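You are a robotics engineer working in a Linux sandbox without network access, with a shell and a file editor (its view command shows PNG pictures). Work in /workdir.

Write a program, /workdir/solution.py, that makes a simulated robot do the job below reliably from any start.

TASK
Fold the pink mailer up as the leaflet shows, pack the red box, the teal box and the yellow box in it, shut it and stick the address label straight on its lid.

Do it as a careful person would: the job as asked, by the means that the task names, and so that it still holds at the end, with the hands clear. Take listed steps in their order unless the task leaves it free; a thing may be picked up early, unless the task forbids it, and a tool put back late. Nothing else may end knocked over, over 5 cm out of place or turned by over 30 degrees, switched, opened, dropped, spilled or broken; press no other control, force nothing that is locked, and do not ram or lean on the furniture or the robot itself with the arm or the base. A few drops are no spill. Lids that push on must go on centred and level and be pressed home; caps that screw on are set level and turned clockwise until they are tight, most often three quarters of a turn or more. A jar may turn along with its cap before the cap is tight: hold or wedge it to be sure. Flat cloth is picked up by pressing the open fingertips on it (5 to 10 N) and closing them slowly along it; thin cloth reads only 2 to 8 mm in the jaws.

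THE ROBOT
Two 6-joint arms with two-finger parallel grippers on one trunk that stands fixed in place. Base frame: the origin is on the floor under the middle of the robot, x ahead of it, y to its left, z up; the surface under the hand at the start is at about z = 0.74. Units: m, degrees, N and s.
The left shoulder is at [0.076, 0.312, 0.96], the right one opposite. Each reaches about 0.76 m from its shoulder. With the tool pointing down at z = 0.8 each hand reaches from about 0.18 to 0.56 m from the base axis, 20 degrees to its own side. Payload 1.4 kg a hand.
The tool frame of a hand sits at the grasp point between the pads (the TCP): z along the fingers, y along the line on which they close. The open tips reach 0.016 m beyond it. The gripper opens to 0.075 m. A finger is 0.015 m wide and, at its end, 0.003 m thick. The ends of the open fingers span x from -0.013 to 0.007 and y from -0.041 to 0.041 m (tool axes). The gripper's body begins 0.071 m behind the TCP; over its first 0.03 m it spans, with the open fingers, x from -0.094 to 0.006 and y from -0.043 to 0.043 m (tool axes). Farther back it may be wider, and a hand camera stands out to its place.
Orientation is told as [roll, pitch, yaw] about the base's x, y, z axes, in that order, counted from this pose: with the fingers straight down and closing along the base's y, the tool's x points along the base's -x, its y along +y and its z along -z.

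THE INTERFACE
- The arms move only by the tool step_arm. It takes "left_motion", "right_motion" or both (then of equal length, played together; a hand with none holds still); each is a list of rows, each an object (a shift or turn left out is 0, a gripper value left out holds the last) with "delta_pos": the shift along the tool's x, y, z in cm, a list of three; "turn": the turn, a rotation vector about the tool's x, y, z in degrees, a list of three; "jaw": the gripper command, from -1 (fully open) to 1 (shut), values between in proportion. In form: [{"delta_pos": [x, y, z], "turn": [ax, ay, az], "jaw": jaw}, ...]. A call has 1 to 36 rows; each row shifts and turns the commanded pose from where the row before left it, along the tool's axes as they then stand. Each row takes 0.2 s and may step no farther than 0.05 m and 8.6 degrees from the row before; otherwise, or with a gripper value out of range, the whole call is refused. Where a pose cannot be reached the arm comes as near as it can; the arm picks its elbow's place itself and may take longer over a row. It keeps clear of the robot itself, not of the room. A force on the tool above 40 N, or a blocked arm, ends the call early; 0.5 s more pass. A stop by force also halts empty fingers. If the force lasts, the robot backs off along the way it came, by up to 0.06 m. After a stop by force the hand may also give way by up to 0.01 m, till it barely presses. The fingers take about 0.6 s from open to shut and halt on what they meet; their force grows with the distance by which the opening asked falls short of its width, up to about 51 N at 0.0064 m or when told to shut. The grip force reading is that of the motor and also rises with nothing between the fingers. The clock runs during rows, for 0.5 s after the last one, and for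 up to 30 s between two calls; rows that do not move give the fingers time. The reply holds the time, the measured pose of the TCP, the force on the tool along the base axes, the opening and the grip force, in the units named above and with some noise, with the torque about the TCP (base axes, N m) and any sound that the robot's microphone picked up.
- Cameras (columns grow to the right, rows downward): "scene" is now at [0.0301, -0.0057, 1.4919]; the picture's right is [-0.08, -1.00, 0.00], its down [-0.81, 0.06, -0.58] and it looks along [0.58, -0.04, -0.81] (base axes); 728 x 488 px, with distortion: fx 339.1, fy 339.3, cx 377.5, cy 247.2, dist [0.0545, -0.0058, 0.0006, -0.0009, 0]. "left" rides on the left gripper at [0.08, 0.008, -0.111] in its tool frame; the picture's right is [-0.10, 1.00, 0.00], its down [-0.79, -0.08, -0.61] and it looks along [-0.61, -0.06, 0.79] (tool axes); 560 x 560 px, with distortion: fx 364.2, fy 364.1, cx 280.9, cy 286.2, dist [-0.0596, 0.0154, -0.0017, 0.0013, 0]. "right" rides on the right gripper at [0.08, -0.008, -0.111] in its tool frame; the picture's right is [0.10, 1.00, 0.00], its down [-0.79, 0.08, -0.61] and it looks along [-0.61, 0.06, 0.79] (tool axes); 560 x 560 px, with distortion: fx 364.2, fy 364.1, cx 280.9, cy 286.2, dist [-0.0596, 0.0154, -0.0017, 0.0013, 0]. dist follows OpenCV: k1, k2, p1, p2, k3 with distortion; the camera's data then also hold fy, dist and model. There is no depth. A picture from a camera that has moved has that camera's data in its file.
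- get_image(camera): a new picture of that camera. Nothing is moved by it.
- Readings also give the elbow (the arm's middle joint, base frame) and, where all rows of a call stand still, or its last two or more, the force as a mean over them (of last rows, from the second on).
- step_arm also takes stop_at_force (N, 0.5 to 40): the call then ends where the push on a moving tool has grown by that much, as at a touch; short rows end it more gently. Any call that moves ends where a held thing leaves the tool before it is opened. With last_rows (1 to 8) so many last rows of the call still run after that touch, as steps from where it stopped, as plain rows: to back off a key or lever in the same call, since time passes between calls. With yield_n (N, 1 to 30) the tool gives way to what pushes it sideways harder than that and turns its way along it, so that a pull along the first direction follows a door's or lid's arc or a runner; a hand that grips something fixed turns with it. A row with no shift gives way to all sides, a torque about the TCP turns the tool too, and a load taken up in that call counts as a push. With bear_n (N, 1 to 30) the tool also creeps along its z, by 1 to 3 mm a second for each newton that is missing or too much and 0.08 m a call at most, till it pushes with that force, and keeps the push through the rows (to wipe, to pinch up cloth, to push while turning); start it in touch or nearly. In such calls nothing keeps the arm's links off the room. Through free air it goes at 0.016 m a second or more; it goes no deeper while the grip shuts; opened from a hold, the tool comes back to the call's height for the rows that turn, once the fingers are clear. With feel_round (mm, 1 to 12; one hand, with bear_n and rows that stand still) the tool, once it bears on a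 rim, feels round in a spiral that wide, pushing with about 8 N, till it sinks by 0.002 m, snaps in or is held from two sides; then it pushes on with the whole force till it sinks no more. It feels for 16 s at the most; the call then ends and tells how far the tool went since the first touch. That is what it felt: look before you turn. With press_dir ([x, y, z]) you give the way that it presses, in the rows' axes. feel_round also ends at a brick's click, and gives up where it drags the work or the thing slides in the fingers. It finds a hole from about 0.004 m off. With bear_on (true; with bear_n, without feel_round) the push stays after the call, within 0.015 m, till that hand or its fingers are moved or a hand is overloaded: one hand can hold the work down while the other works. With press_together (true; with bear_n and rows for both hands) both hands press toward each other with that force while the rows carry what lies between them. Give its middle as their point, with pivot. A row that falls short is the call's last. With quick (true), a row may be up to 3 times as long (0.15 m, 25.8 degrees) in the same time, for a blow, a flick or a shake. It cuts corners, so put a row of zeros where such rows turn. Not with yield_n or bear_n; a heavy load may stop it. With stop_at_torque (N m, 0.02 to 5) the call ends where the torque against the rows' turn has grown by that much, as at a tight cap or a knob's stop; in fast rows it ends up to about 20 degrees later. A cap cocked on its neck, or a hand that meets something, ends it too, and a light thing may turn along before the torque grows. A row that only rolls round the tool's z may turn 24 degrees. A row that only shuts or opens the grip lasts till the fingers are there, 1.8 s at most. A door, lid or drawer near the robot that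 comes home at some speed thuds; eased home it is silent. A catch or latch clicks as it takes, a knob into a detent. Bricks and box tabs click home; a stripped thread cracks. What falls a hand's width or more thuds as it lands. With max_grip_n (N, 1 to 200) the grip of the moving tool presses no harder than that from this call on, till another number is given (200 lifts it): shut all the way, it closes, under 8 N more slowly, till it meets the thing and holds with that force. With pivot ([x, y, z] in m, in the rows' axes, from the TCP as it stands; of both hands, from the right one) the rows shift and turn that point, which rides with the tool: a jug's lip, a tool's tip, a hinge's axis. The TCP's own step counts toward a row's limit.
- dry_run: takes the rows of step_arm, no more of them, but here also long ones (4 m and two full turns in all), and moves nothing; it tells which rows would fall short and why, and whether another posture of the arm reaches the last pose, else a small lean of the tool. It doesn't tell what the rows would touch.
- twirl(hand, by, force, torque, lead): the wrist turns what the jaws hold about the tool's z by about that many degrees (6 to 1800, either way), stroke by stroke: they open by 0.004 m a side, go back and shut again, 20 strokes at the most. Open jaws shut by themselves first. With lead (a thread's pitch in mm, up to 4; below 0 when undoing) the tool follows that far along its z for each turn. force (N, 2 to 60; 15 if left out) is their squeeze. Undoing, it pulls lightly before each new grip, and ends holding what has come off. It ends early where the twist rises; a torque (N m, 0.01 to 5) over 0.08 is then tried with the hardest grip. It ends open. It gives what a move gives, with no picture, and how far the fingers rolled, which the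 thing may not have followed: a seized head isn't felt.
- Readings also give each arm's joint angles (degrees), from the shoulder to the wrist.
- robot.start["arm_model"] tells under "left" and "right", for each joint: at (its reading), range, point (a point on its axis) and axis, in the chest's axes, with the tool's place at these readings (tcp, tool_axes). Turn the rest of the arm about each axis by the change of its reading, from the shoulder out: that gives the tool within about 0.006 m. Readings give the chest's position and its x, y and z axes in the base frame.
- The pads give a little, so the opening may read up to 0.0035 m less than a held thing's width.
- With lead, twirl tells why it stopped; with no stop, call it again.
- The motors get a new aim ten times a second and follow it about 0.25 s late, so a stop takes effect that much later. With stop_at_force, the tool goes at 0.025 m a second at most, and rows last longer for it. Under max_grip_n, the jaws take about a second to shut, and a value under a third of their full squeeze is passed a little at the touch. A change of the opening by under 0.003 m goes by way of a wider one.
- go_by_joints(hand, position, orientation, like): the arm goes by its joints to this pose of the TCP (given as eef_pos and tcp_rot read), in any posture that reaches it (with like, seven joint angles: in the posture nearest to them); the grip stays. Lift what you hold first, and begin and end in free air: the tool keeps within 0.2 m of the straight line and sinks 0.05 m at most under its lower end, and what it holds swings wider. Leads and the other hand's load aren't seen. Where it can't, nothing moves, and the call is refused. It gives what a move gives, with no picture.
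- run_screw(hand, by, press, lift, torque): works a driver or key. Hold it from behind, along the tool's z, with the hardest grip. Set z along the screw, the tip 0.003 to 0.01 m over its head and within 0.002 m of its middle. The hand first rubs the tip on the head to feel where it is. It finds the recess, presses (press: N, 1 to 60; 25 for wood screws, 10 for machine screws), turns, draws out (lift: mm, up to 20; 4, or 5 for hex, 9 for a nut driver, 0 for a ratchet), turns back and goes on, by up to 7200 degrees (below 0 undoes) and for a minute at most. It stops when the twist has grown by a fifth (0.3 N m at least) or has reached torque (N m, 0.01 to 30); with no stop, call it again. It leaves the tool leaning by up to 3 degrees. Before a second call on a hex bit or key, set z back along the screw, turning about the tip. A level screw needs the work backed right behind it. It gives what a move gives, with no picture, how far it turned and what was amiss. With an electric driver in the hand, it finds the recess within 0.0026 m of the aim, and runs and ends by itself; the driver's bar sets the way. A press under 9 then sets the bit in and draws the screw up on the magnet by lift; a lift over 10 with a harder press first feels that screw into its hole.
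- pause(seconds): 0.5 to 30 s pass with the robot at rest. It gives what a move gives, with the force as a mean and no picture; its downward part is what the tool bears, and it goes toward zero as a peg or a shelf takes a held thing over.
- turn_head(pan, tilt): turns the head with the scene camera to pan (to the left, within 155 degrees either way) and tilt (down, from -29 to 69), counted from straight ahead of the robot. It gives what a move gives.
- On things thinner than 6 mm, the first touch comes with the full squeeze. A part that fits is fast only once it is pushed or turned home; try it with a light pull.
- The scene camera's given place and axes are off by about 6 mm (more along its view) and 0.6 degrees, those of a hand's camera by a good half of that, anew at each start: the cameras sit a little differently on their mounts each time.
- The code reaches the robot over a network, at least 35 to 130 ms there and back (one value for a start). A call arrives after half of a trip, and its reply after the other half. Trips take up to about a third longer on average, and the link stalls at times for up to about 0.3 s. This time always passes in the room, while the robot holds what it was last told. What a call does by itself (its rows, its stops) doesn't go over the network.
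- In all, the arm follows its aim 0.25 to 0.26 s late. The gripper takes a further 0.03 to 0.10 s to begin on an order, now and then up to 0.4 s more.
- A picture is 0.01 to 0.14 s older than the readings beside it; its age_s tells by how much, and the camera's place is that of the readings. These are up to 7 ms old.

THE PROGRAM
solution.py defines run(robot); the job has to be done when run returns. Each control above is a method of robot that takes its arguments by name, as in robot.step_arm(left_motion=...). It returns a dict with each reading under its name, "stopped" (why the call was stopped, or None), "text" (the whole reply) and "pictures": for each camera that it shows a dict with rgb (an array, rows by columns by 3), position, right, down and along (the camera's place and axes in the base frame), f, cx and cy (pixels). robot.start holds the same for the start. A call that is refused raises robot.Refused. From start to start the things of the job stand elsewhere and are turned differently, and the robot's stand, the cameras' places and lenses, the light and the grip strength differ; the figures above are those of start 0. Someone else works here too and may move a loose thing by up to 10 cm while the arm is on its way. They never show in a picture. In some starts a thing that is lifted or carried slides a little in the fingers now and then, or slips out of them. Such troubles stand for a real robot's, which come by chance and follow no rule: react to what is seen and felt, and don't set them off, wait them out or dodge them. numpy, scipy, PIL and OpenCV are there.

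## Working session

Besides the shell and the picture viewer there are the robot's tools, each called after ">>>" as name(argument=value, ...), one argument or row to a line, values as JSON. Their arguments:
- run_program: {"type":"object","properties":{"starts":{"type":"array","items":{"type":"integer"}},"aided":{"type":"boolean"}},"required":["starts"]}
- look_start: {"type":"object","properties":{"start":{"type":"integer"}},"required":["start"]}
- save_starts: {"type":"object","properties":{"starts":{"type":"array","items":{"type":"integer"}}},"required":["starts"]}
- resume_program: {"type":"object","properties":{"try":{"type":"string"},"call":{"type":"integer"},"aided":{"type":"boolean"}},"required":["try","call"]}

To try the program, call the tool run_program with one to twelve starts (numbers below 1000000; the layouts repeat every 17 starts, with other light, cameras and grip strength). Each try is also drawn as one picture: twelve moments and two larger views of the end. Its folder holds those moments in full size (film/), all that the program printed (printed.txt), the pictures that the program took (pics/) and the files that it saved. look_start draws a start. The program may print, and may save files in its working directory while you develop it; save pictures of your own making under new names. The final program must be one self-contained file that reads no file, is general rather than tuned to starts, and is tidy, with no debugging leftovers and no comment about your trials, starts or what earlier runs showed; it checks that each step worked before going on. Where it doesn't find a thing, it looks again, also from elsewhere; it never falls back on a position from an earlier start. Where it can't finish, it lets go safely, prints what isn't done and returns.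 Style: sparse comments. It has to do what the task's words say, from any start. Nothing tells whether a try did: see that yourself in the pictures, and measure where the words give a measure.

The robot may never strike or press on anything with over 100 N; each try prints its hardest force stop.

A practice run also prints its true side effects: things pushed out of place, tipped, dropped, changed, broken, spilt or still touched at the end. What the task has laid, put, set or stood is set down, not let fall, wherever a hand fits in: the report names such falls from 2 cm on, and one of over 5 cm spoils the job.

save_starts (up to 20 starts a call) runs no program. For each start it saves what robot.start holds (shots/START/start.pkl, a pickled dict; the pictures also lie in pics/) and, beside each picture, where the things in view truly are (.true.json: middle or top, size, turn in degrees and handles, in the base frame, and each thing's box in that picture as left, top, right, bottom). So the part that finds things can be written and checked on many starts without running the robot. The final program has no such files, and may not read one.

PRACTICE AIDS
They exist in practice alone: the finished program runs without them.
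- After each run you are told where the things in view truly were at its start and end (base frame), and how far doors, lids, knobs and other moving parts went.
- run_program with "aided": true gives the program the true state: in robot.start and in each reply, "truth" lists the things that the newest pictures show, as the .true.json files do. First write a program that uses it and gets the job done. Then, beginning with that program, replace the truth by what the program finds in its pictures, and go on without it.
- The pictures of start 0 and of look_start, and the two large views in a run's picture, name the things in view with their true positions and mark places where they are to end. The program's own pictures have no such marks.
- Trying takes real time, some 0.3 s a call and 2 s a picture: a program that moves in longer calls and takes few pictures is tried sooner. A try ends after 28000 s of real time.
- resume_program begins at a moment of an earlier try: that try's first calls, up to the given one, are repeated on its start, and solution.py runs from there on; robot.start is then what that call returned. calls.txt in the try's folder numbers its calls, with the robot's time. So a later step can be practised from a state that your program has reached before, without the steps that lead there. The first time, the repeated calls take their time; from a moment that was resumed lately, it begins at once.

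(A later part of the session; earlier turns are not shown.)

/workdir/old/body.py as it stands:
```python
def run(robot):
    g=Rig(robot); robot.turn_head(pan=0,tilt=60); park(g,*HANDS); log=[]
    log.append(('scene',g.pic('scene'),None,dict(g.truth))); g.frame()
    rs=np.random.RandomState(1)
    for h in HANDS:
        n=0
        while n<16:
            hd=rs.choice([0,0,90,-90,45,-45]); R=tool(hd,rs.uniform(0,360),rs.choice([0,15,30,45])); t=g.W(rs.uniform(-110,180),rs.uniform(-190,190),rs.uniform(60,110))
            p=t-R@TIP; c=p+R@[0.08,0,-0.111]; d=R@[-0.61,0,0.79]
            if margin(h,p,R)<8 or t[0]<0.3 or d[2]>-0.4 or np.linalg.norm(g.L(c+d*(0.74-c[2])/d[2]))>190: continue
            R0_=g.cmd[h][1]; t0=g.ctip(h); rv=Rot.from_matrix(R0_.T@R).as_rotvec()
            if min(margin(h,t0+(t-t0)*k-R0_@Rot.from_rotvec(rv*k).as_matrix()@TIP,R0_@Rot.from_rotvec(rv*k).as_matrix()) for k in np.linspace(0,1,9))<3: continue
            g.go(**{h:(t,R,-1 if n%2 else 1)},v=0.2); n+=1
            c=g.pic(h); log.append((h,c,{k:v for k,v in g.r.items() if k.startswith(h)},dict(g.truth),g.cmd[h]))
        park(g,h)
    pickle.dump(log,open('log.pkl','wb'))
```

```bash
cd /workdir && ls && wc -l src/*.py body.py dbg.py && cat mk && cat body.py dbg.py
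```

```text
body.py
body_main.py
col.py
crop.py
dbg.py
dry.py
fake.py
geo.py
kin.py
lib0.py
lib1.py
lib2.py
mail.py
mk
old
pics
plan.py
runs
sheet.py
shots
show.py
solution.py
src
start0
state.pkl
t.py
tmp
tv.py
vis.py
  137 src/a_kin.py
   82 src/b_model.py
  174 src/c_vis.py
  173 src/d_rig.py
   75 src/e_cal.py
  185 src/f_plan.py
  136 src/g_move.py
  140 src/h_fold.py
  127 src/i_side.py
  215 src/j_pack.py
   17 body.py
   65 dbg.py
 1526 total
#!/bin/sh
cd /workdir; cat src/*.py dbg.py body.py > solution.py
if [ -n "$1" ]; then python3 - "$1" <<'P'
import glob,pickle,sys
d=glob.glob(f'runs/{sys.argv[1]}*/state.pkl')[0]; raw=open(d,'rb').read(); open('solution.py','a').write(f'STATE={raw!r}\n')
calls=[l.split() for l in open(d.replace('state.pkl','calls.txt'))]
print(d.split('/')[1], {pickle.loads(v)[0]: max([int(c[0]) for c in calls if float(c[1])<t+0.05 and c[3]!='get_image'] or [0]) for t,v in pickle.loads(raw).items()})
P
fi; python3 -m pyflakes solution.py 2>/dev/null | head; python3 -c "import ast;ast.parse(open('solution.py').read())"; date +%T
def prepare(rig):
    rig.call('turn_head', pan=0, tilt=60); park(rig, *rig.arms); find_blank(rig)
    for arm in rig.arms: calibrate(rig, arm)
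def fix(rig):
    rig.mailer.update({'front': 87, 'Lfront ear': -20, 'Rfront ear': -20})
    overlook(rig, **{side + 'front ear': 6 for side in 'LR'})
def ears_l(rig): ears(rig, 1)
def ears_r(rig): ears(rig, -1)
def side_r(rig): side_wall(rig, -1)
def side_l(rig): side_wall(rig, 1)
def whites(rig):
    rig.whites = {'scene': table_colour(rig.view()), **{a.name: table_colour(rig.view(a)) for a in rig.arms}}
    print(rig.whites)
def teal(rig): pack(rig, 'teal'); print(goods())
def yellow(rig): pack(rig, 'yellow'); print(goods())
def red(rig): pack(rig, 'red'); overlook(rig); print(goods())
def run(robot): stages(robot, prepare, front_wall, fix, tuck_flap, back_wall, ears_l, ears_r, side_r, side_l, whites, teal, yellow, red)


import pickle, sys
np.set_printoptions(precision=1, suppress=True, linewidth=250)
TRUTH = {}
SAVED = {}
LAST = [None]
def fmt(x):
    if isinstance(x, (float, np.floating)): return f'{x:.2f}'.rstrip('0').rstrip('.')
    if isinstance(x, np.ndarray): return '[' + ' '.join(f'{v:.1f}'.replace('-0.0', '0').replace('.0', '') for v in x.ravel()) + ']'
    return str(x)
def note(*a): print(*map(fmt, a))
def short(n): return 'LID' if n == 'lid' else ''.join(w[0] for w in (n[0] + ' ' + n[1:] if n[0] in 'LR' else n).split()).upper()
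def angles(): return ' '.join(f"{short(n)}{t['now']:.0f}{'' if t['fresh'] else '?'}" for n, t in sorted(TRUTH.items()) if 'now' in t and abs(t['now']) > 1.5 and t['fresh'])
def mtruth():
    m = TRUTH.get('pink mailer')
    return '' if m is None else f"M{m['centre'][0]*1000:.0f},{m['centre'][1]*1000:.0f},{wrap(m['yaw']+90):.0f}" + (f"/{m['tilt']:.0f}" if m['tilt'] > 0.5 else '')
def goods():
    m = TRUTH['pink mailer']; Q = turn(Z, m['yaw'] + 90)
    return ' '.join(f"{n[0]}{fmt(((np.array(t['centre']) - [*m['centre'][:2], TABLE]) @ Q * 1000).round())}{wrap(t['yaw'] - m['yaw']):.0f}/{t['tilt']:.0f}{'' if t['fresh'] else '?'}" for n in ('teal box', 'yellow box', 'red box', 'address label') for t in [TRUTH.get(n)] if t)
_call, _move = Rig.call, Rig.move
def call(self, name, **args):
    r = _call(self, name, **args); self.calls = getattr(self, 'calls', 0) + 1; self.clock = r.get('clock', getattr(self, 'clock', 0))
    LAST[0] = r
    for t in TRUTH.values(): t['fresh'] = False
    for t in r.get('truth', []): TRUTH[t['name'].replace('pink mailer ', '')] = dict(t, fresh=True)
    known = ('clock', 'left_', 'right_', 'chest', 'head pan', 'left joints allow', 'right joints allow', 'stops so far')
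    x = [l[:170] for l in r.get('text', '').split('\n') if not l.startswith(known)]
    if name == 'step_arm' and x: print('   >>', x)
    return r
def move(self, paths, speed=0.15, spin=30, tag=None, **k):
    for arm, path in paths.items():
        arm.point = k.get('point', TIP)
        m = min(arm.room(p + R @ (TIP - arm.point), R) for p, R, *_ in arm.steps(path, speed, spin))
        if m < 1: print('!! room', arm.name, round(m), tag)
    ok = _move(self, paths, speed, spin, **k)
    if tag:
        f = Frame(self, None); A = f.pose()[1]
        note(f'{tag:8s}', *[x for arm in list(paths)[:1] for x in (arm.name[0], 'c', f.local(arm.aim()[0]).round(), 'd', ((arm.pose()[0] - arm.aim()[0]) @ A * 1000).round(), 'w', round(arm.width * 1000, 1), 'F', (arm.force @ A).round())], '|', mtruth(), angles())
    return ok
_view = Rig.view
def view(self, arm=None):
    v = _view(self, arm); self.nview = getattr(self, 'nview', 0) + 1
    d = {k: x for k, x in v.__dict__.items() if k not in ('rgb', 'log', 'red', 'hidden')}
    d.update(rgb=cv2.imencode('.png', v.rgb)[1], hidden=cv2.imencode('.png', v.hidden)[1], state=dict(self.mailer), truth=dict(TRUTH), cam=arm.name if arm else 'scene', hands=[(a.pose(), a.width) for a in self.arms])
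    pickle.dump(d, open(f'v{self.nview:03d}.pkl', 'wb')); return v
Rig.call, Rig.move, Rig.view = call, move, view
def mark(rig, name):
    SAVED[rig.clock] = pickle.dumps((name, {k: v.__dict__ if k == 'table' else v for k, v in rig.__dict__.items() if k not in ('robot', 'arms', 'left', 'right')}, [a.__dict__ for a in rig.arms]))
    pickle.dump(SAVED, open('state.pkl', 'wb')); print(f'== {name}: call {rig.calls} t {rig.clock} view {rig.nview}', mtruth(), angles())
def restore(rig):
    if 'STATE' not in globals(): return None
    st = pickle.loads(STATE); k = min(st, key=lambda t: abs(t - rig.robot.start['clock']))
    if rig.robot.start['clock'] < 0.5: return None
    assert abs(k - rig.robot.start['clock']) < 0.7, (list(st), rig.robot.start['clock'])
    name, d, arms = pickle.loads(st[k]); rig.__dict__.update(d); rig.table = Table.__new__(Table); rig.table.__dict__.update(d['table']); SAVED.update({t: v for t, v in st.items() if t <= k})
    for a, x in zip(rig.arms, arms): a.lost = False; a.__dict__.update(x)
    rig.mailer['front'] = rig.mailer.get('front') and 87; print('resumed after', name); return name
def stages(robot, *steps):
    rig = Rig(robot); done = restore(rig); names = [f.__name__ for f in steps]
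    for f in steps[names.index(done) + 1 if done else 0:]:
        try: f(rig)
        except Trouble as e:
            print('TROUBLE', e); rig.view(); return
        mark(rig, f.__name__)
```

```bash
cd /workdir && cat src/a_kin.py src/b_model.py src/c_vis.py
```

```text
import re
from itertools import product, zip_longest

import cv2
import numpy as np
from scipy.optimize import least_squares
from scipy.spatial import cKDTree
from scipy.spatial.transform import Rotation as Rot

TABLE = 0.74
X, Y, Z = np.eye(3)
DOWN = np.diag([-1.0, 1.0, -1.0])
TIP = np.array([0.0, 0.0, 0.016])
WRIST = np.array([0.044, 0.0, 0.1662])
UPPER, FORE, KNEE, LINK = 0.264, np.hypot(0.245, 0.06), np.arctan2(0.06, 0.245), 0.0741
LOW = np.array([-148, -88, 2, -88, 2, -118.0])
HIGH = np.array([173, 118, 175, 88, 178, 118.0])
STIFF = np.array([80, 80, 80, 10, 10, 10.0])
LAG = np.array([0.23, 0.85, 0.6, 0.52, 0.53, 0.47])
# errors of an arm: joint zeros, shift, sag, tilt of its foot, shift and turn of its camera
ARM_ERROR = np.array([2.5] * 6 + [0.02] * 3 + [0.6] * 3 + [0.6] * 2 + [0.004] * 3 + [0.4] * 3)


class Trouble(Exception):
    pass


class Stop(Trouble):
    pass


def turn(axis, deg=1.0):
    return cv2.Rodrigues(np.array(axis, float) * np.radians(deg))[0]


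def turn_of(R):
    return Rot.from_matrix(R).as_rotvec(degrees=True)


def unit(deg):
    a = np.radians(deg)
    return np.stack([np.cos(a), np.sin(a), 0 * a], -1)


def bearing(v):
    return np.degrees(np.arctan2(v[..., 1], v[..., 0]))


def dot(a, b):
    return (a * b).sum(-1)


def wrap(deg):
    return (deg + 180) % 360 - 180


def norm(v):
    return np.linalg.norm(v, axis=-1)


def tool(heading, lean_x=0.0, lean_y=0.0, nod=0.0):
    """Fingers down, heel towards `heading`; the wrist leans towards x and y, and by `nod` to the camera's side."""
    return turn([-lean_y, lean_x, 0]) @ turn(Z, heading) @ DOWN @ turn(Y, -nod)


def shoulder(side):
    return np.array([0.06, 0.3 * side, 0.96])


def chain(side, q):
    """Pose of the TCP and the places of the joints (side: 1 left, -1 right)."""
    a, b, c, d, e, f = np.radians(q)
    u = unit(-side * q[0])
    n = np.array([-u[1], u[0], 0.0])
    fore = b + c - np.pi / 2
    pitch = fore + d
    joints = [shoulder(side) + 0.02 * u]
    for length, slope in ((UPPER, b - np.pi / 2), (FORE, fore - KNEE), (LINK, pitch)):
        joints.append(joints[-1] + length * (np.cos(slope) * u - np.sin(slope) * Z))
    back = -np.sin(pitch) * u - np.cos(pitch) * Z
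    z = np.sin(e) * (np.cos(pitch) * u - np.sin(pitch) * Z) - side * np.cos(e) * n
    x = np.cos(f) * back - side * np.sin(f) * np.cross(z, back)
    R = np.array([x, np.cross(z, x), z]).T
    return joints[3] + R @ WRIST, R, np.array(joints)


def solve(side, p, R):
    """Joint angles for poses of the TCP, and the mm by which the arm could stretch farther."""
    w = p - R @ WRIST - shoulder(side)
    a = bearing(w)
    u = unit(a)
    x, z = R[..., 0], R[..., 2]
    swing = np.arcsin(np.clip(dot(z, unit(a + 90)), -1, 1))
    pitch = np.arctan2(-z[..., 2], dot(z, u))
    r, h = dot(w, u) - 0.02 - LINK * np.cos(pitch), w[..., 2] + LINK * np.sin(pitch)
    d = np.hypot(r, h)
    b = np.pi / 2 - np.arctan2(h, r) - np.arccos(np.clip((UPPER ** 2 + d * d - FORE ** 2) / (2 * UPPER * d), -1, 1))
    fore = KNEE - np.arctan2(h - UPPER * np.cos(b), r - UPPER * np.sin(b))
    back = -np.sin(pitch)[..., None] * u - np.cos(pitch)[..., None] * Z
    roll = np.arctan2(dot(x, np.cross(z, back)), dot(x, back))
    q = np.stack([np.radians(-side * a), b, np.pi / 2 + fore - b, pitch - fore, np.pi / 2 + side * swing, -side * roll], -1)
    return np.degrees(q), (UPPER + FORE - 0.012 - d) * 1000


def sag(side, q, error):
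    joints = chain(side, q)[2]
    return error[:6] + np.r_[0, error[9:12] * ((joints[3] - joints[:3]) @ unit(-side * q[0])) / 0.3, 0, 0]


def true_pose(side, q, error):
    p, R, _ = chain(side, q + sag(side, q, error))
    tilt = turn([*error[12:14], 0])
    return shoulder(side) + tilt @ (p - shoulder(side)) + error[6:9], tilt @ R


def true_joints(side, p, R, error):
    tilt = turn([*error[12:14], 0]).T
    q = solve(side, shoulder(side) + tilt @ (p - error[6:9] - shoulder(side)), tilt @ R)[0]
    return q - sag(side, q, error)


def corners(xs, ys, zs):
    return np.array([[x, y, z] for x in xs for y in ys for z in zs], float)


def rod(a, b, r):
    return np.vstack([p + r * np.vstack([np.eye(3), -np.eye(3), corners(*[(-0.58, 0.58)] * 3)]) for p in (a, b)])


def hand_parts(width):
    """Convex pieces in the tool frame: finger ends, finger roots, body, then motor and camera."""
    profile = [(0.0, 0.007, 0.0025), (0.026, 0.028, 0.006), (0.045, 0.052, 0.014), (0.064, 0.094, 0.022), (0.087, 0.094, 0.022)]
    parts = [np.vstack([corners((-x, 0.007), (s * width / 2, s * (width / 2 + t)), (0.016 - h,)) for h, x, t in piece])
             for piece in (profile[:2], profile[1:3], profile[2:]) for s in (1, -1)]
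    return parts + [corners((-0.094, 0.006), (-0.043, 0.043), (-0.071, -0.101)),
                    rod([-0.044, 0, -0.11], [-0.044, 0, -0.17], 0.032),
                    rod([0.087, 0, -0.12], [0.087, 0, -0.122], 0.02), rod([0.08, 0, -0.125], [-0.02, 0, -0.125], 0.007)]


def rect(u0, u1, v0, v1):
    return [(u0, v0), (u1, v0), (u1, v1), (u0, v1)]


def mirrored(half):
    return half + [(u, -v) for u, v in half[::-1]]


def blank():
    """name: parent, a point of the crease, its direction, outline; mm, u towards the lid, v to the left."""
    panels = {
        'base': (None, (0, 0), (0, 1), rect(-56, 56, -90.7, 90.7)),
        'front': ('base', (-56, 0), (0, 1), mirrored([(-56, 88.5), (-117.5, 88.5), (-117.5, 10), (-110, 7), (-107, 1)])),
        'back': ('base', (56, 0), (0, -1), rect(56, 118, -88.5, 88.5)),
        'lid': ('back', (118, 0), (0, -1), rect(118, 227.3, -82.7, 82.7)),
        'flap': ('lid', (227.3, 0), (0, -1), mirrored([(227.3, 78), (265, 78), (274, 75.5), (281, 69), (283.5, 60)]))}
    ear = [(57.5, 88.5), (115.5, 88.5), (115.5, 108), (111, 120), (100, 138.6), (57.5, 138.6)]
    wing = [(120, 82.7), (222, 82.7), (203, 136), (165, 136), (149, 126), (136, 113.5), (124.5, 99)]
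    for n, s in (('L', 1), ('R', -1)):
        for name, parent, v, shape in (
                ('front ear', 'front', 88.5, [(-u, v) for u, v in ear]), ('back ear', 'back', 88.5, ear),
                ('outer', 'base', 90.7, rect(-57, 57, 90.7, 152.3)), ('top', n + 'outer', 152.3, rect(-54, 54, 152.3, 157)),
                ('inner', n + 'top', 157, [(-53.6, 157), (53.6, 157), (50.8, 217), (-50.8, 217)]), ('wing', 'lid', 82.7, wing)):
            panels[n + name] = (parent, (0, s * v), (s, 0), [(u, s * w) for u, w in shape])
    return panels


PANELS = blank()
NAMES = list(PANELS)
HOME = {'x': 0, 'y': 0, 'a': 0}
SIDES = {1: 'L', -1: 'R'}


def rim_samples():
    out = []
    for i, (_, _, _, shape) in enumerate(PANELS.values()):
        shape = np.array(shape, float)
        for a, b in zip(shape, np.roll(shape, -1, 0)):
            n = int(norm(b - a) / 5)
            out += [[i, *(a + (b - a) * (k + 0.5) / n), 0, *((b - a) / norm(b - a)), 0] for k in range(n)]
    out = np.array(out)
    return out[:, 0].astype(int), out[:, 1:4] / 1000, out[:, 4:]


RIM_PANEL, RIM, RIM_DIR = rim_samples()


def frames(state):
    """Pose of each panel; state holds x, y, a (the way to the lid) and the angles of the creases."""
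    out = {'base': (turn(Z, state['a']), np.array([state['x'], state['y'], TABLE + 0.0008]))}
    for name in NAMES[1:]:
        parent, at, axis, _ = PANELS[name]
        R, t = out[parent]
        if state.get(name):
            Q, at = turn([*axis, 0], state[name]), np.array([*at, 0]) / 1000
            R, t = R @ Q, t + R @ (at - Q @ at)
        out[name] = (R, t)
    return out


def outlines(state):
    return [np.array(PANELS[name][3]) / 1000 @ R[:, :2].T + t for name, (R, t) in frames(state).items()]


def spot(state, name, u, v):
    """Where a point of a panel is, in mm from the middle of the base."""
    R, t = frames({**state, **HOME})[name]
    return R @ [u, v, 0] + (t - TABLE * Z) * 1000


def rim(state):
    R, t = (np.array(x)[RIM_PANEL] for x in zip(*frames(state).values()))
    return np.einsum('nij,nj->ni', R, RIM) + t, np.einsum('nij,nj->ni', R, RIM_DIR)


def surface(state):
    """Points all over the panels."""
    k = np.linspace(0, 1, 6)[:, None, None]
    P = rim(state)[0]
    return np.vstack([(P[RIM_PANEL == i][::2] * k + P[RIM_PANEL == i].mean(0) * (1 - k)).reshape(-1, 3) for i in range(len(NAMES))])


class View:
    """A picture with the pose of its camera. An error e shifts that by e[:3] and turns it by e[3:]."""

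    def __init__(self, pic):
        self.rgb = pic['rgb']
        self.K = np.array([[pic['f'], 0, pic['cx']], [0, pic.get('fy', pic['f']), pic['cy']], [0, 0, 1.0]])
        self.D = np.array(pic.get('dist', [0] * 5), float)
        self.R = Rot.from_matrix(np.array([pic['right'], pic['down'], pic['along']], float).T).as_matrix()
        self.p = np.array(pic['position'], float)
        self.pivot = np.zeros(3)
        self.log = np.log(cv2.GaussianBlur(self.rgb.astype(np.float32), (0, 0), 0.7) + 3)
        self.red = self.log[..., 0] - self.log[..., 1]
        self.hidden = np.zeros(self.red.shape, np.uint8)

    def moved(self, e):
        if e is None:
            return self.p, self.R
        Q = turn(e[3:])
        return self.p + self.pivot - Q @ self.pivot + e[:3], Q @ self.R

    def project(self, P, e=None):
        p, R = self.moved(e)
        C = (np.reshape(P, (-1, 3)) - p) @ R
        x, y = (C[:, :2] / np.maximum(C[:, 2:], 0.01)).T
        r = np.minimum(x * x + y * y, 2.2)
        k1, k2, p1, p2, k3 = self.D
        bent = np.c_[x * k + 2 * p1 * x * y + p2 * (r + 2 * x * x), y * k + p1 * (r + 2 * y * y) + 2 * p2 * x * y]
        return (bent * self.K[[0, 1], [0, 1]] + self.K[:2, 2]).reshape(np.shape(P)[:-1] + (2,))

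    def onto(self, uv, z):
        flat = cv2.undistortPoints(np.array(uv, float).reshape(-1, 1, 2), self.K, self.D).reshape(-1, 2)
        rays = np.c_[flat, np.ones(len(flat))] @ self.R.T
        return self.p + rays * ((z - self.p[2]) / rays[:, 2])[:, None]

    @staticmethod
    def sample(img, uv):
        uv = np.asarray(uv, np.float32)
        grid = uv[:, None] if uv.ndim == 2 else uv
        out = cv2.remap(img, grid[..., 0], grid[..., 1], cv2.INTER_LINEAR, borderMode=cv2.BORDER_REPLICATE)
        return out.reshape(uv.shape[:-1] + img.shape[2:])

    def open_at(self, uv):
        h, w = self.red.shape
        return (uv > 2).all(-1) & (uv < [w - 3, h - 3]).all(-1) & (self.sample(self.hidden, uv) == 0)

    def fill(self, polygons, e=None):
        mask = np.zeros(self.red.shape, np.uint8)
        for P in polygons:
            P = np.linspace(P, np.roll(P, -1, 0), 5, endpoint=False).transpose(1, 0, 2).reshape(-1, 3)
            cv2.fillPoly(mask, [np.round(np.clip(self.project(P, e), -4000, 4000) * 8).astype(np.int32)], 255, shift=3)
        return mask

    def hide(self, parts):
        for P in parts:
            P = P[(P - self.p) @ self.R[:, 2] > 0.02]
            if len(P) > 2:
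                cv2.fillConvexPoly(self.hidden, cv2.convexHull(np.clip(self.project(P), -4000, 4000).astype(np.int32)), 255)
        self.hidden = cv2.dilate(self.hidden, np.ones((7, 7), np.uint8))


def silhouette(view, state, e=None):
    """Rim points of the mailer that should stand out against the room: index, pixel, outward normal."""
    P, along = rim(state)
    uv = view.project(P, e)
    n = (view.project(P + along * 0.001, e) - uv)[:, ::-1] * [1, -1]
    n /= norm(n)[:, None] + 1e-9
    mask = view.fill(outlines(state), e)
    ahead, behind = (np.max([view.sample(mask, uv + n * s * k) for k in (2.5, 5)], 0) > 127 for s in (1, -1))
    n[ahead] *= -1
    i = np.flatnonzero((ahead != behind) & view.open_at(uv) & ((P - view.p) @ view.R[:, 2] > 0.03))
    return i, uv[i], n[i]


def find_edges(view, uv, n, reach):
    """How far along n the picture goes from pink to something bright that is not pink."""
    t = np.arange(-reach - 3, reach + 4.0)
    line = uv[:, None] + n[:, None] * t[:, None]
    red, light, seen = view.sample(view.red, line), view.sample(view.log[..., 0], line), view.open_at(line)
    slope = red[:, 2:-4] - red[:, 4:-2]
    gain = light[:, 6:] - light[:, :-6]
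    least = np.where(light[:, 6:] > np.log(250), 0.06, 0.11)
    ok = (red[:, :-6] - red[:, 6:] > least) & (gain > -0.3) & (gain < 0.9) & seen[:, 6:] & seen[:, :-6]
    score = np.where(ok, slope, 0) * np.exp(-0.8 * (t[3:-3] / reach) ** 2)
    r, k = np.arange(len(uv)), score.argmax(1)
    a, b, c = (slope[r, np.clip(k + d, 0, 2 * reach)] for d in (-1, 0, 1))
    return k - reach + np.clip((a - c) / (2 * np.minimum(a - 2 * b + c, -1e-6)), -0.5, 0.5), score[r, k] > 0.006


class Fit:
    """Fits the values named in `free` (name: how far it may be off) and the camera's error to the silhouette."""

    def __init__(self, view, state, free, camera, reaches=(24, 16, 10, 6, 4)):
        self.start, self.keys = dict(state), list(free)
        self.scale = np.array(list(free.values()) + [camera[0]] * 3 + [camera[1]] * 3)
        self.state, self.e, self.count, self.share = dict(state), np.zeros(6), 0, 0.0
        x = np.zeros(len(self.scale))
        for reach in reaches:
            i, uv, n = silhouette(view, *self.unpack(x))
            if len(i) < 15:
                return
            d, ok = find_edges(view, uv, n, reach)
            if ok.sum() < 15:
                return
            i, n, goal = i[ok], n[ok], (uv + n * d[:, None])[ok]

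            def miss(x):
                state, e = self.unpack(x)
                return ((view.project(rim(state)[0][i], e) - goal) * n).sum(1)
            r = miss(x)
            J = np.array([miss(x + 0.01 * u) - r for u in np.eye(len(x))]).T / 0.01
            step = np.zeros(len(x))
            for part in (0.5, 0.3, 0.2, 0.2):
                soft = max(part * reach, 1.5)
                w = (1 + ((r + J @ step) / soft) ** 2) ** -2 / (1.5 + 0.4 * soft) ** 2
                info = J.T @ (J * w[:, None])
                step = -np.linalg.solve(info + np.eye(len(x)), J.T @ (w * r) + x)
            x = x + step
        self.state, self.e = self.unpack(x)
        self.info = info / np.outer(self.scale, self.scale)
        self.spread = dict(zip(self.keys, np.sqrt(np.diag(np.linalg.inv(info + np.eye(len(x))))) * self.scale))
        self.edges = i, goal, n, miss(x)
        self.count = (abs(self.edges[3]) < 2).sum()
        self.share = self.count / len(ok)

    def unpack(self, x):
        x = x * self.scale
        return {**self.start, **{k: self.start.get(k, 0) + d for k, d in zip(self.keys, x)}}, x[-6:]


CELL = 0.004
GRID = np.stack(np.meshgrid(np.arange(0.0, 0.9, CELL), np.arange(-0.8, 0.7, CELL), [TABLE], indexing='ij'), -1)[:, :, 0]


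def table_colour(view):
    uv = view.project(GRID[70:140, 70:290])
    colours = view.sample(view.log, uv)[view.open_at(uv)]
    bright = colours[colours[:, 1] > np.percentile(colours[:, 1], 90) - 0.25]
    red = bright[:, 0] - bright[:, 1]
    return np.median(bright[red < np.percentile(red, 15) + 0.06], 0)


def pinkness(view):
    """1 where the picture shows the mailer's pink, -1 where it does not, 0 where the robot is in the way."""
    r, g, b = np.moveaxis(view.log - table_colour(view), -1, 0)
    pink = (r - g > 0.13) & (r - g < 0.45) & (r > -0.75) & (b - g > -0.12) & (b - g < 0.45 * (r - g) + 0.03)
    return (np.where(pink, 1, -1) * (view.hidden == 0)).astype(np.float32)


def locate(view, state, angles, radius):
    """Slides the mailer's silhouette over the pink of a scene picture, to within `radius` of its last place."""
    uv = view.project(GRID)
    votes = np.maximum(view.sample(pinkness(view), uv), -0.7) * view.open_at(uv)
    pad = int(radius / CELL)
    votes = cv2.copyMakeBorder(votes, pad, pad, pad, pad, cv2.BORDER_CONSTANT, value=0)
    best = (-np.inf, state)
    for a in angles:
        shape = (view.sample(view.fill(outlines({**state, 'a': a})), uv) / 255).astype(np.float32)
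        _, score, _, (j, i) = cv2.minMaxLoc(cv2.matchTemplate(votes, shape, cv2.TM_CCORR))
        if score > best[0]:
            best = (score, {**state, 'x': state['x'] + (i - pad) * CELL, 'y': state['y'] + (j - pad) * CELL, 'a': wrap(a)})
    return best[1]


def unfold(view, state, free):
    """Tries the creases that may be far off one by one, for the silhouette that covers the pink best."""
    votes, start = pinkness(view), state
    for name in 2 * [name for name in NAMES if free.get(name, 0) >= 6]:
        offs = np.linspace(-4, 4, 17)
        tries = [{**state, name: start.get(name, 0) + free[name] * k} for k in offs]
        state = tries[np.argmax([votes[view.fill(outlines(s)) > 0].sum() for s in tries] - 3 * offs ** 2)]
    return state
```

```bash
cd /workdir && cat src/d_rig.py src/e_cal.py
```

```text
OPEN, SHUT = 0.075, 0.0


class Arm:
    """Turns true poses of a point of the hand into rows, allowing for the arm's errors and its joints' friction."""

    def __init__(self, name, reply):
        self.name, self.side = name, 1 if name == 'left' else -1
        self.error, self.lag, self.bias, self.point = np.zeros(20), LAG.copy(), np.zeros(6), TIP
        self.read(reply)
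        self.opening, self.load = self.width, 0
        self.sync()

    def read(self, reply):
        self.raw = np.array(reply[self.name + '_eef_pos']), Rot.from_euler('xyz', reply[self.name + '_tcp_rot'], degrees=True).as_matrix() @ DOWN
        self.q = solve(self.side, *self.raw)[0]
        self.width = reply[self.name + '_grip_width']
        self.force = np.array(reply[self.name + '_wrist_force'])

    def sync(self):
        """After a stop the commanded pose is not known, and is inferred from where the arm rests."""
        self.want, self.lead, self.push, self.lost = self.q, np.zeros(6), np.zeros(3), True
        self.sent = chain(self.side, self.q - self.bias)[:2]

    def learn(self):
        if self.lost:
            self.sent = chain(self.side, self.q + self.lead * self.lag - self.bias)[:2]
        else:
            self.bias = np.clip(self.bias + self.q - self.want, -3, 3)
        self.want, self.lost = self.q, False

    def pose(self, q=None):
        p, R = true_pose(self.side, self.q if q is None else q, self.error)
        return p + R @ self.point, R

    def aim(self):
        return self.pose(self.want)

    def room(self, tip, R):
        """Degrees (or mm of stretch) by which the arm stays within its range at these poses of its tip."""
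        q, stretch = solve(self.side, tip - R @ TIP - self.error[6:9], R)
        q = q - self.error[:6]
        return np.minimum(np.minimum(q - LOW, HIGH - q).min(-1), stretch + 5)

    def steps(self, path, speed, spin):
        """path: (place, axes, opening, push in N), None for what stays; gives the same for each row."""
        last, out = (*self.aim(), self.opening, self.push), []
        for point in path:
            p0, R0, w0, f0 = last
            p, R, w, f = last = [old if new is None else new for old, new in zip_longest(last, point)]
            by = turn_of(R0.T @ R)
            n = int(max(1, np.ceil(max(norm(p - p0) / speed, norm(by) / spin, norm((f - f0) * [4, 4, 1]) / 50) / 0.2 - 1e-3)))
            out += [(p0 + (p - p0) * k, R0 @ turn(by, k), w0 + (w - w0) * k, f0 + (f - f0) * k) for k in np.arange(1, n + 1) / n]
        return out

    def give(self, q, push):
        if not push.any():
            return 0
        lever = np.array([self.pose(q + d)[0] for d in 0.1 * np.eye(6)]) - self.pose(q)[0]
        return np.degrees(lever / np.radians(0.1) @ push / STIFF)

    def row(self, p, R, opening, push):
        q = np.clip(true_joints(self.side, p - R @ self.point, R, self.error), LOW + 1, HIGH - 1)
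        self.lead = np.clip(self.lead + (q - self.want) / 0.1, -1, 1)
        self.want, self.opening, self.push = q, opening, push
        p, R, _ = chain(self.side, np.clip(q + self.give(q, push) + self.lead * self.lag - self.bias, LOW + 0.5, HIGH - 0.5))
        p0, R0 = self.sent
        shift, by = R0.T @ (p - p0), turn_of(R0.T @ R)
        k = 1 / max(1, norm(shift) / 0.0495, norm(by) / 8.5)
        self.sent = p0 + R0 @ shift * k, R0 @ turn(by, k)
        return {'delta_pos': (shift * k * 100).tolist(), 'turn': (by * k).tolist(), 'jaw': float(np.clip(1 - 2 * opening / OPEN, -1, 1))}

    def parts(self):
        p, R = true_pose(self.side, self.q, self.error)
        j = chain(self.side, self.q)[2]
        return [P @ R.T + p for P in hand_parts(self.width)] + [rod(j[2], j[3], 0.045), rod(j[1] + 0.05 * Z, j[2], 0.042), rod(j[0], j[1], 0.055)]

    def camera(self, q, mount, error):
        p, R = true_pose(self.side, q, error)
        return p + R @ (mount[0] + error[14:17]), R @ turn(error[17:]) @ mount[1]


class Rig:
    def __init__(self, robot):
        self.robot = robot
        self.left, self.right = self.arms = Arm('left', robot.start), Arm('right', robot.start)
        self.scene_error = np.zeros(6)
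        self.mailer = {'x': 0.4, 'y': -0.1, 'a': 0.0}
        self.table = Table(0.19, [])
        self.clicks, self.whites = 0, {}

    def call(self, name, **args):
        reply = getattr(self.robot, name)(**args)
        for arm in self.arms if name != 'get_image' else ():
            arm.read(reply)
        self.clicks += sum(line.count('click') for line in reply['text'].split('\n') if line.startswith('heard'))
        return reply

    def other(self, arm):
        return self.left if arm is self.right else self.right

    def move(self, paths, speed=0.15, spin=30, wait=0, free=False, point=TIP, **options):
        """paths: arm -> path. With free, the hands end touching nothing, and what they miss their aim by is learnt."""
        for arm in paths:
            arm.point = point
        steps = {arm: arm.steps(path, speed, spin) for arm, path in paths.items()}
        count = max(map(len, steps.values())) + wait
        first = 0
        while first < count:
            rows = {arm.name + '_motion': [arm.row(*s[min(k, len(s) - 1)]) for k in range(first, min(first + 36, count))] for arm, s in steps.items()}
            reply = self.call('step_arm', **rows, **options)
            why, text = reply['stopped'] or '', reply['text']
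            cut = [arm for arm in self.arms if why and (arm in steps or f'({arm.name} hand)' in text) or f'{arm.name} hand out of reach' in text]
            for arm in cut:
                arm.sync()
            if cut and 'left the tool' not in why:
                raise Stop(why or 'a pose was out of reach')
            first += max(1, int(re.search(r'in row (\d+)|$', text)[1] or 1)) if cut else 36
        for arm in steps if free else ():
            arm.learn()

    def view(self, arm=None):
        name = arm.name if arm else 'scene'
        view = View(self.call('get_image', camera=name)['pictures'][name])
        if arm:
            p, R = arm.raw
            view.mount = R.T @ (view.p - p), R.T @ view.R
            view.p, view.R = arm.camera(arm.q, view.mount, arm.error)
            view.pivot = arm.pose()[0] - view.p
            view.hide(arm.parts()[:7] + self.other(arm).parts())
        else:
            view.p, view.R = view.moved(self.scene_error)
            view.hide(self.left.parts() + self.right.parts())
        view.white = self.whites.get(name)
        return view


class Frame:
    """One hand at a point of the mailer, or of another thing. Places are in mm; x is turned by `way`, y is mirrored if `flip` is -1."""

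    def __init__(self, rig, arm, u=0, v=0, way=0, flip=1, thing=None):
        self.rig, self.arm, self.flip, self.thing = rig, arm, flip, thing
        self.at, self.way = np.array([u, v, 0]) / 1000, turn(Z, way)
        self.mirror = np.array([1, flip, 1])

    def pose(self, m=None):
        m = m or self.thing or self.rig.mailer
        Q = turn(Z, m['a'])
        return np.array([m['x'], m['y'], TABLE]) + Q @ self.at, Q @ self.way

    def path(self, points, m=None):
        """points: (x, y, z[, hand, as axes or as for tool()[, opening[, push]]]), None for what stays."""
        origin, axes = self.pose(m)
        out = []
        for x, y, z, hand, opening, push in ((*p, None, None, None)[:6] for p in points):
            R = None if hand is None else axes @ ((tool(*hand) if isinstance(hand, tuple) else hand) * np.outer(self.mirror, self.mirror))
            out.append((origin + axes @ (self.mirror * [x, y, z]) / 1000, R, opening, push and axes @ (self.mirror * push)))
        return out

    def local(self, p):
        origin, axes = self.pose()
        return (p - origin) @ axes * self.mirror * 1000

    def tip(self):
        return self.local(self.arm.pose()[0])

    def go(self, *points, **options):
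        return self.rig.move({self.arm: self.path(points)}, **options)

    def reach(self, point):
        travel(self.rig, {self.arm: self.path([point])[0]})


FLAT = {'x': 0.02, 'y': 0.02, 'a': 5}


def find_blank(rig):
    view = rig.view()
    fit = Fit(view, locate(view, rig.mailer, range(0, 360, 6), 0.3), FLAT, (0.006, 0.5), (10, 6, 4, 4))
    if fit.share < 0.7 or fit.count < 100:
        raise Trouble('the flat mailer was not found')
    view.p, view.R = view.moved(fit.e)
    rig.mailer, rig.scene_error, rig.table = fit.state, rig.scene_error + fit.e, survey(view, fit.state)
    rig.whites['scene'] = table_colour(view)


def lookouts(rig, arm, view):
    """Varied poses from which the hand's camera sees much of the blank's outline."""
    chance = np.random.RandomState(0)
    edge = rim(rig.mailer)[0][silhouette(rig.view(), rig.mailer)[0]]
    inward = bearing(edge.mean(0) - shoulder(arm.side))
    out = []
    for heading, back, aside in ((0, 10, 0), (45, 0, 25), (85, 15, 0), (70, 40, -10), (0, 40, 15), (-70, 35, 10), (-85, 5, 0), (-45, 10, -30), (0, 5, -20)):
        R = turn(Z, inward) @ tool(heading, -back, aside)
        best = (40, None)
        for tip in chance.uniform([0.28, -0.2, 0.82], [0.52, 0.2, 0.86], (150, 3)) + [0, rig.mailer['y'], 0]:
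            body = np.vstack(hand_parts(0)) @ R.T + tip - R @ TIP
            if body[:, 0].max() > 0.6 or body[:, 0].min() < 0.2 or arm.room(tip, R) < 10 or tip[1] * arm.side < -0.2:
                continue
            view.p, view.R = tip + R @ (view.mount[0] - TIP), R @ view.mount[1]
            near = edge[((edge - view.p) @ view.R[:, 2] > 0.05) & (norm(edge - view.p) < 0.4)]
            near = near[view.open_at(view.project(near))] if len(near) else near
            if len(near) > 40:
                score = len(near) * np.linalg.svd(near - near.mean(0))[1][1] ** 0.5 * chance.uniform(1, 1.3)
                best = max(best, (score, tip), key=lambda b: b[0])
        if best[1] is not None:
            out.append((best[1], R))
    return out


def fit_arm(arm, seen):
    def misses(x):
        out = [x]
        for q, mount, pivot, p, R, weight in seen:
            mp, mR = arm.camera(q, mount, x * ARM_ERROR)
            r = weight @ np.r_[mp + mR @ pivot - p - R @ pivot, turn_of(mR @ R.T)]
            out.append(r / (1 + r @ r / 25) ** 0.4)
        return np.concatenate(out)
    return least_squares(misses, arm.error / ARM_ERROR, max_nfev=12).x * ARM_ERROR


def calibrate(rig, arm):
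    """Finds the arm's errors by looking at the flat blank from several sides."""
    seen, slips, whites = [], [], []
    for tip, R in lookouts(rig, arm, rig.view(arm)):
        try:
            rig.move({arm: [(tip, R, SHUT)]}, speed=0.18, spin=35)
        except Stop:
            continue
        slips.append((arm.lead, arm.q - arm.want))
        view = rig.view(arm)
        reaches = (24, 16, 10, 6, 4) if len(seen) > 2 else (64, 48, 36, 24, 16, 10, 6, 4)
        fit = Fit(view, rig.mailer, {}, (0.012, 4) if len(seen) < 3 else (0.006, 1.5), reaches)
        if fit.share > 0.7 and fit.count > 50:
            noise = np.linalg.inv(fit.info + np.diag([1e3] * 3 + [0.01] * 3)) + np.diag([0.0008] * 3 + [0.15] * 3) ** 2
            seen.append((arm.q, view.mount, view.pivot @ view.R, *view.moved(fit.e), np.linalg.inv(np.linalg.cholesky(noise))))
            arm.error = fit_arm(arm, seen)
            whites.append(table_colour(view))
    if len(seen) < 5:
        raise Trouble(f'the {arm.name} arm could not be calibrated')
    rig.whites[arm.name] = np.median(whites, 0)
    lead, miss = np.array(slips).transpose(1, 0, 2)
    spread = lead - lead.mean(0)
    arm.lag = arm.lag - (spread * miss).sum(0) / ((spread ** 2).sum(0) + 2)
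    note('cal', arm.name, len(seen))
    park(rig, arm)
```

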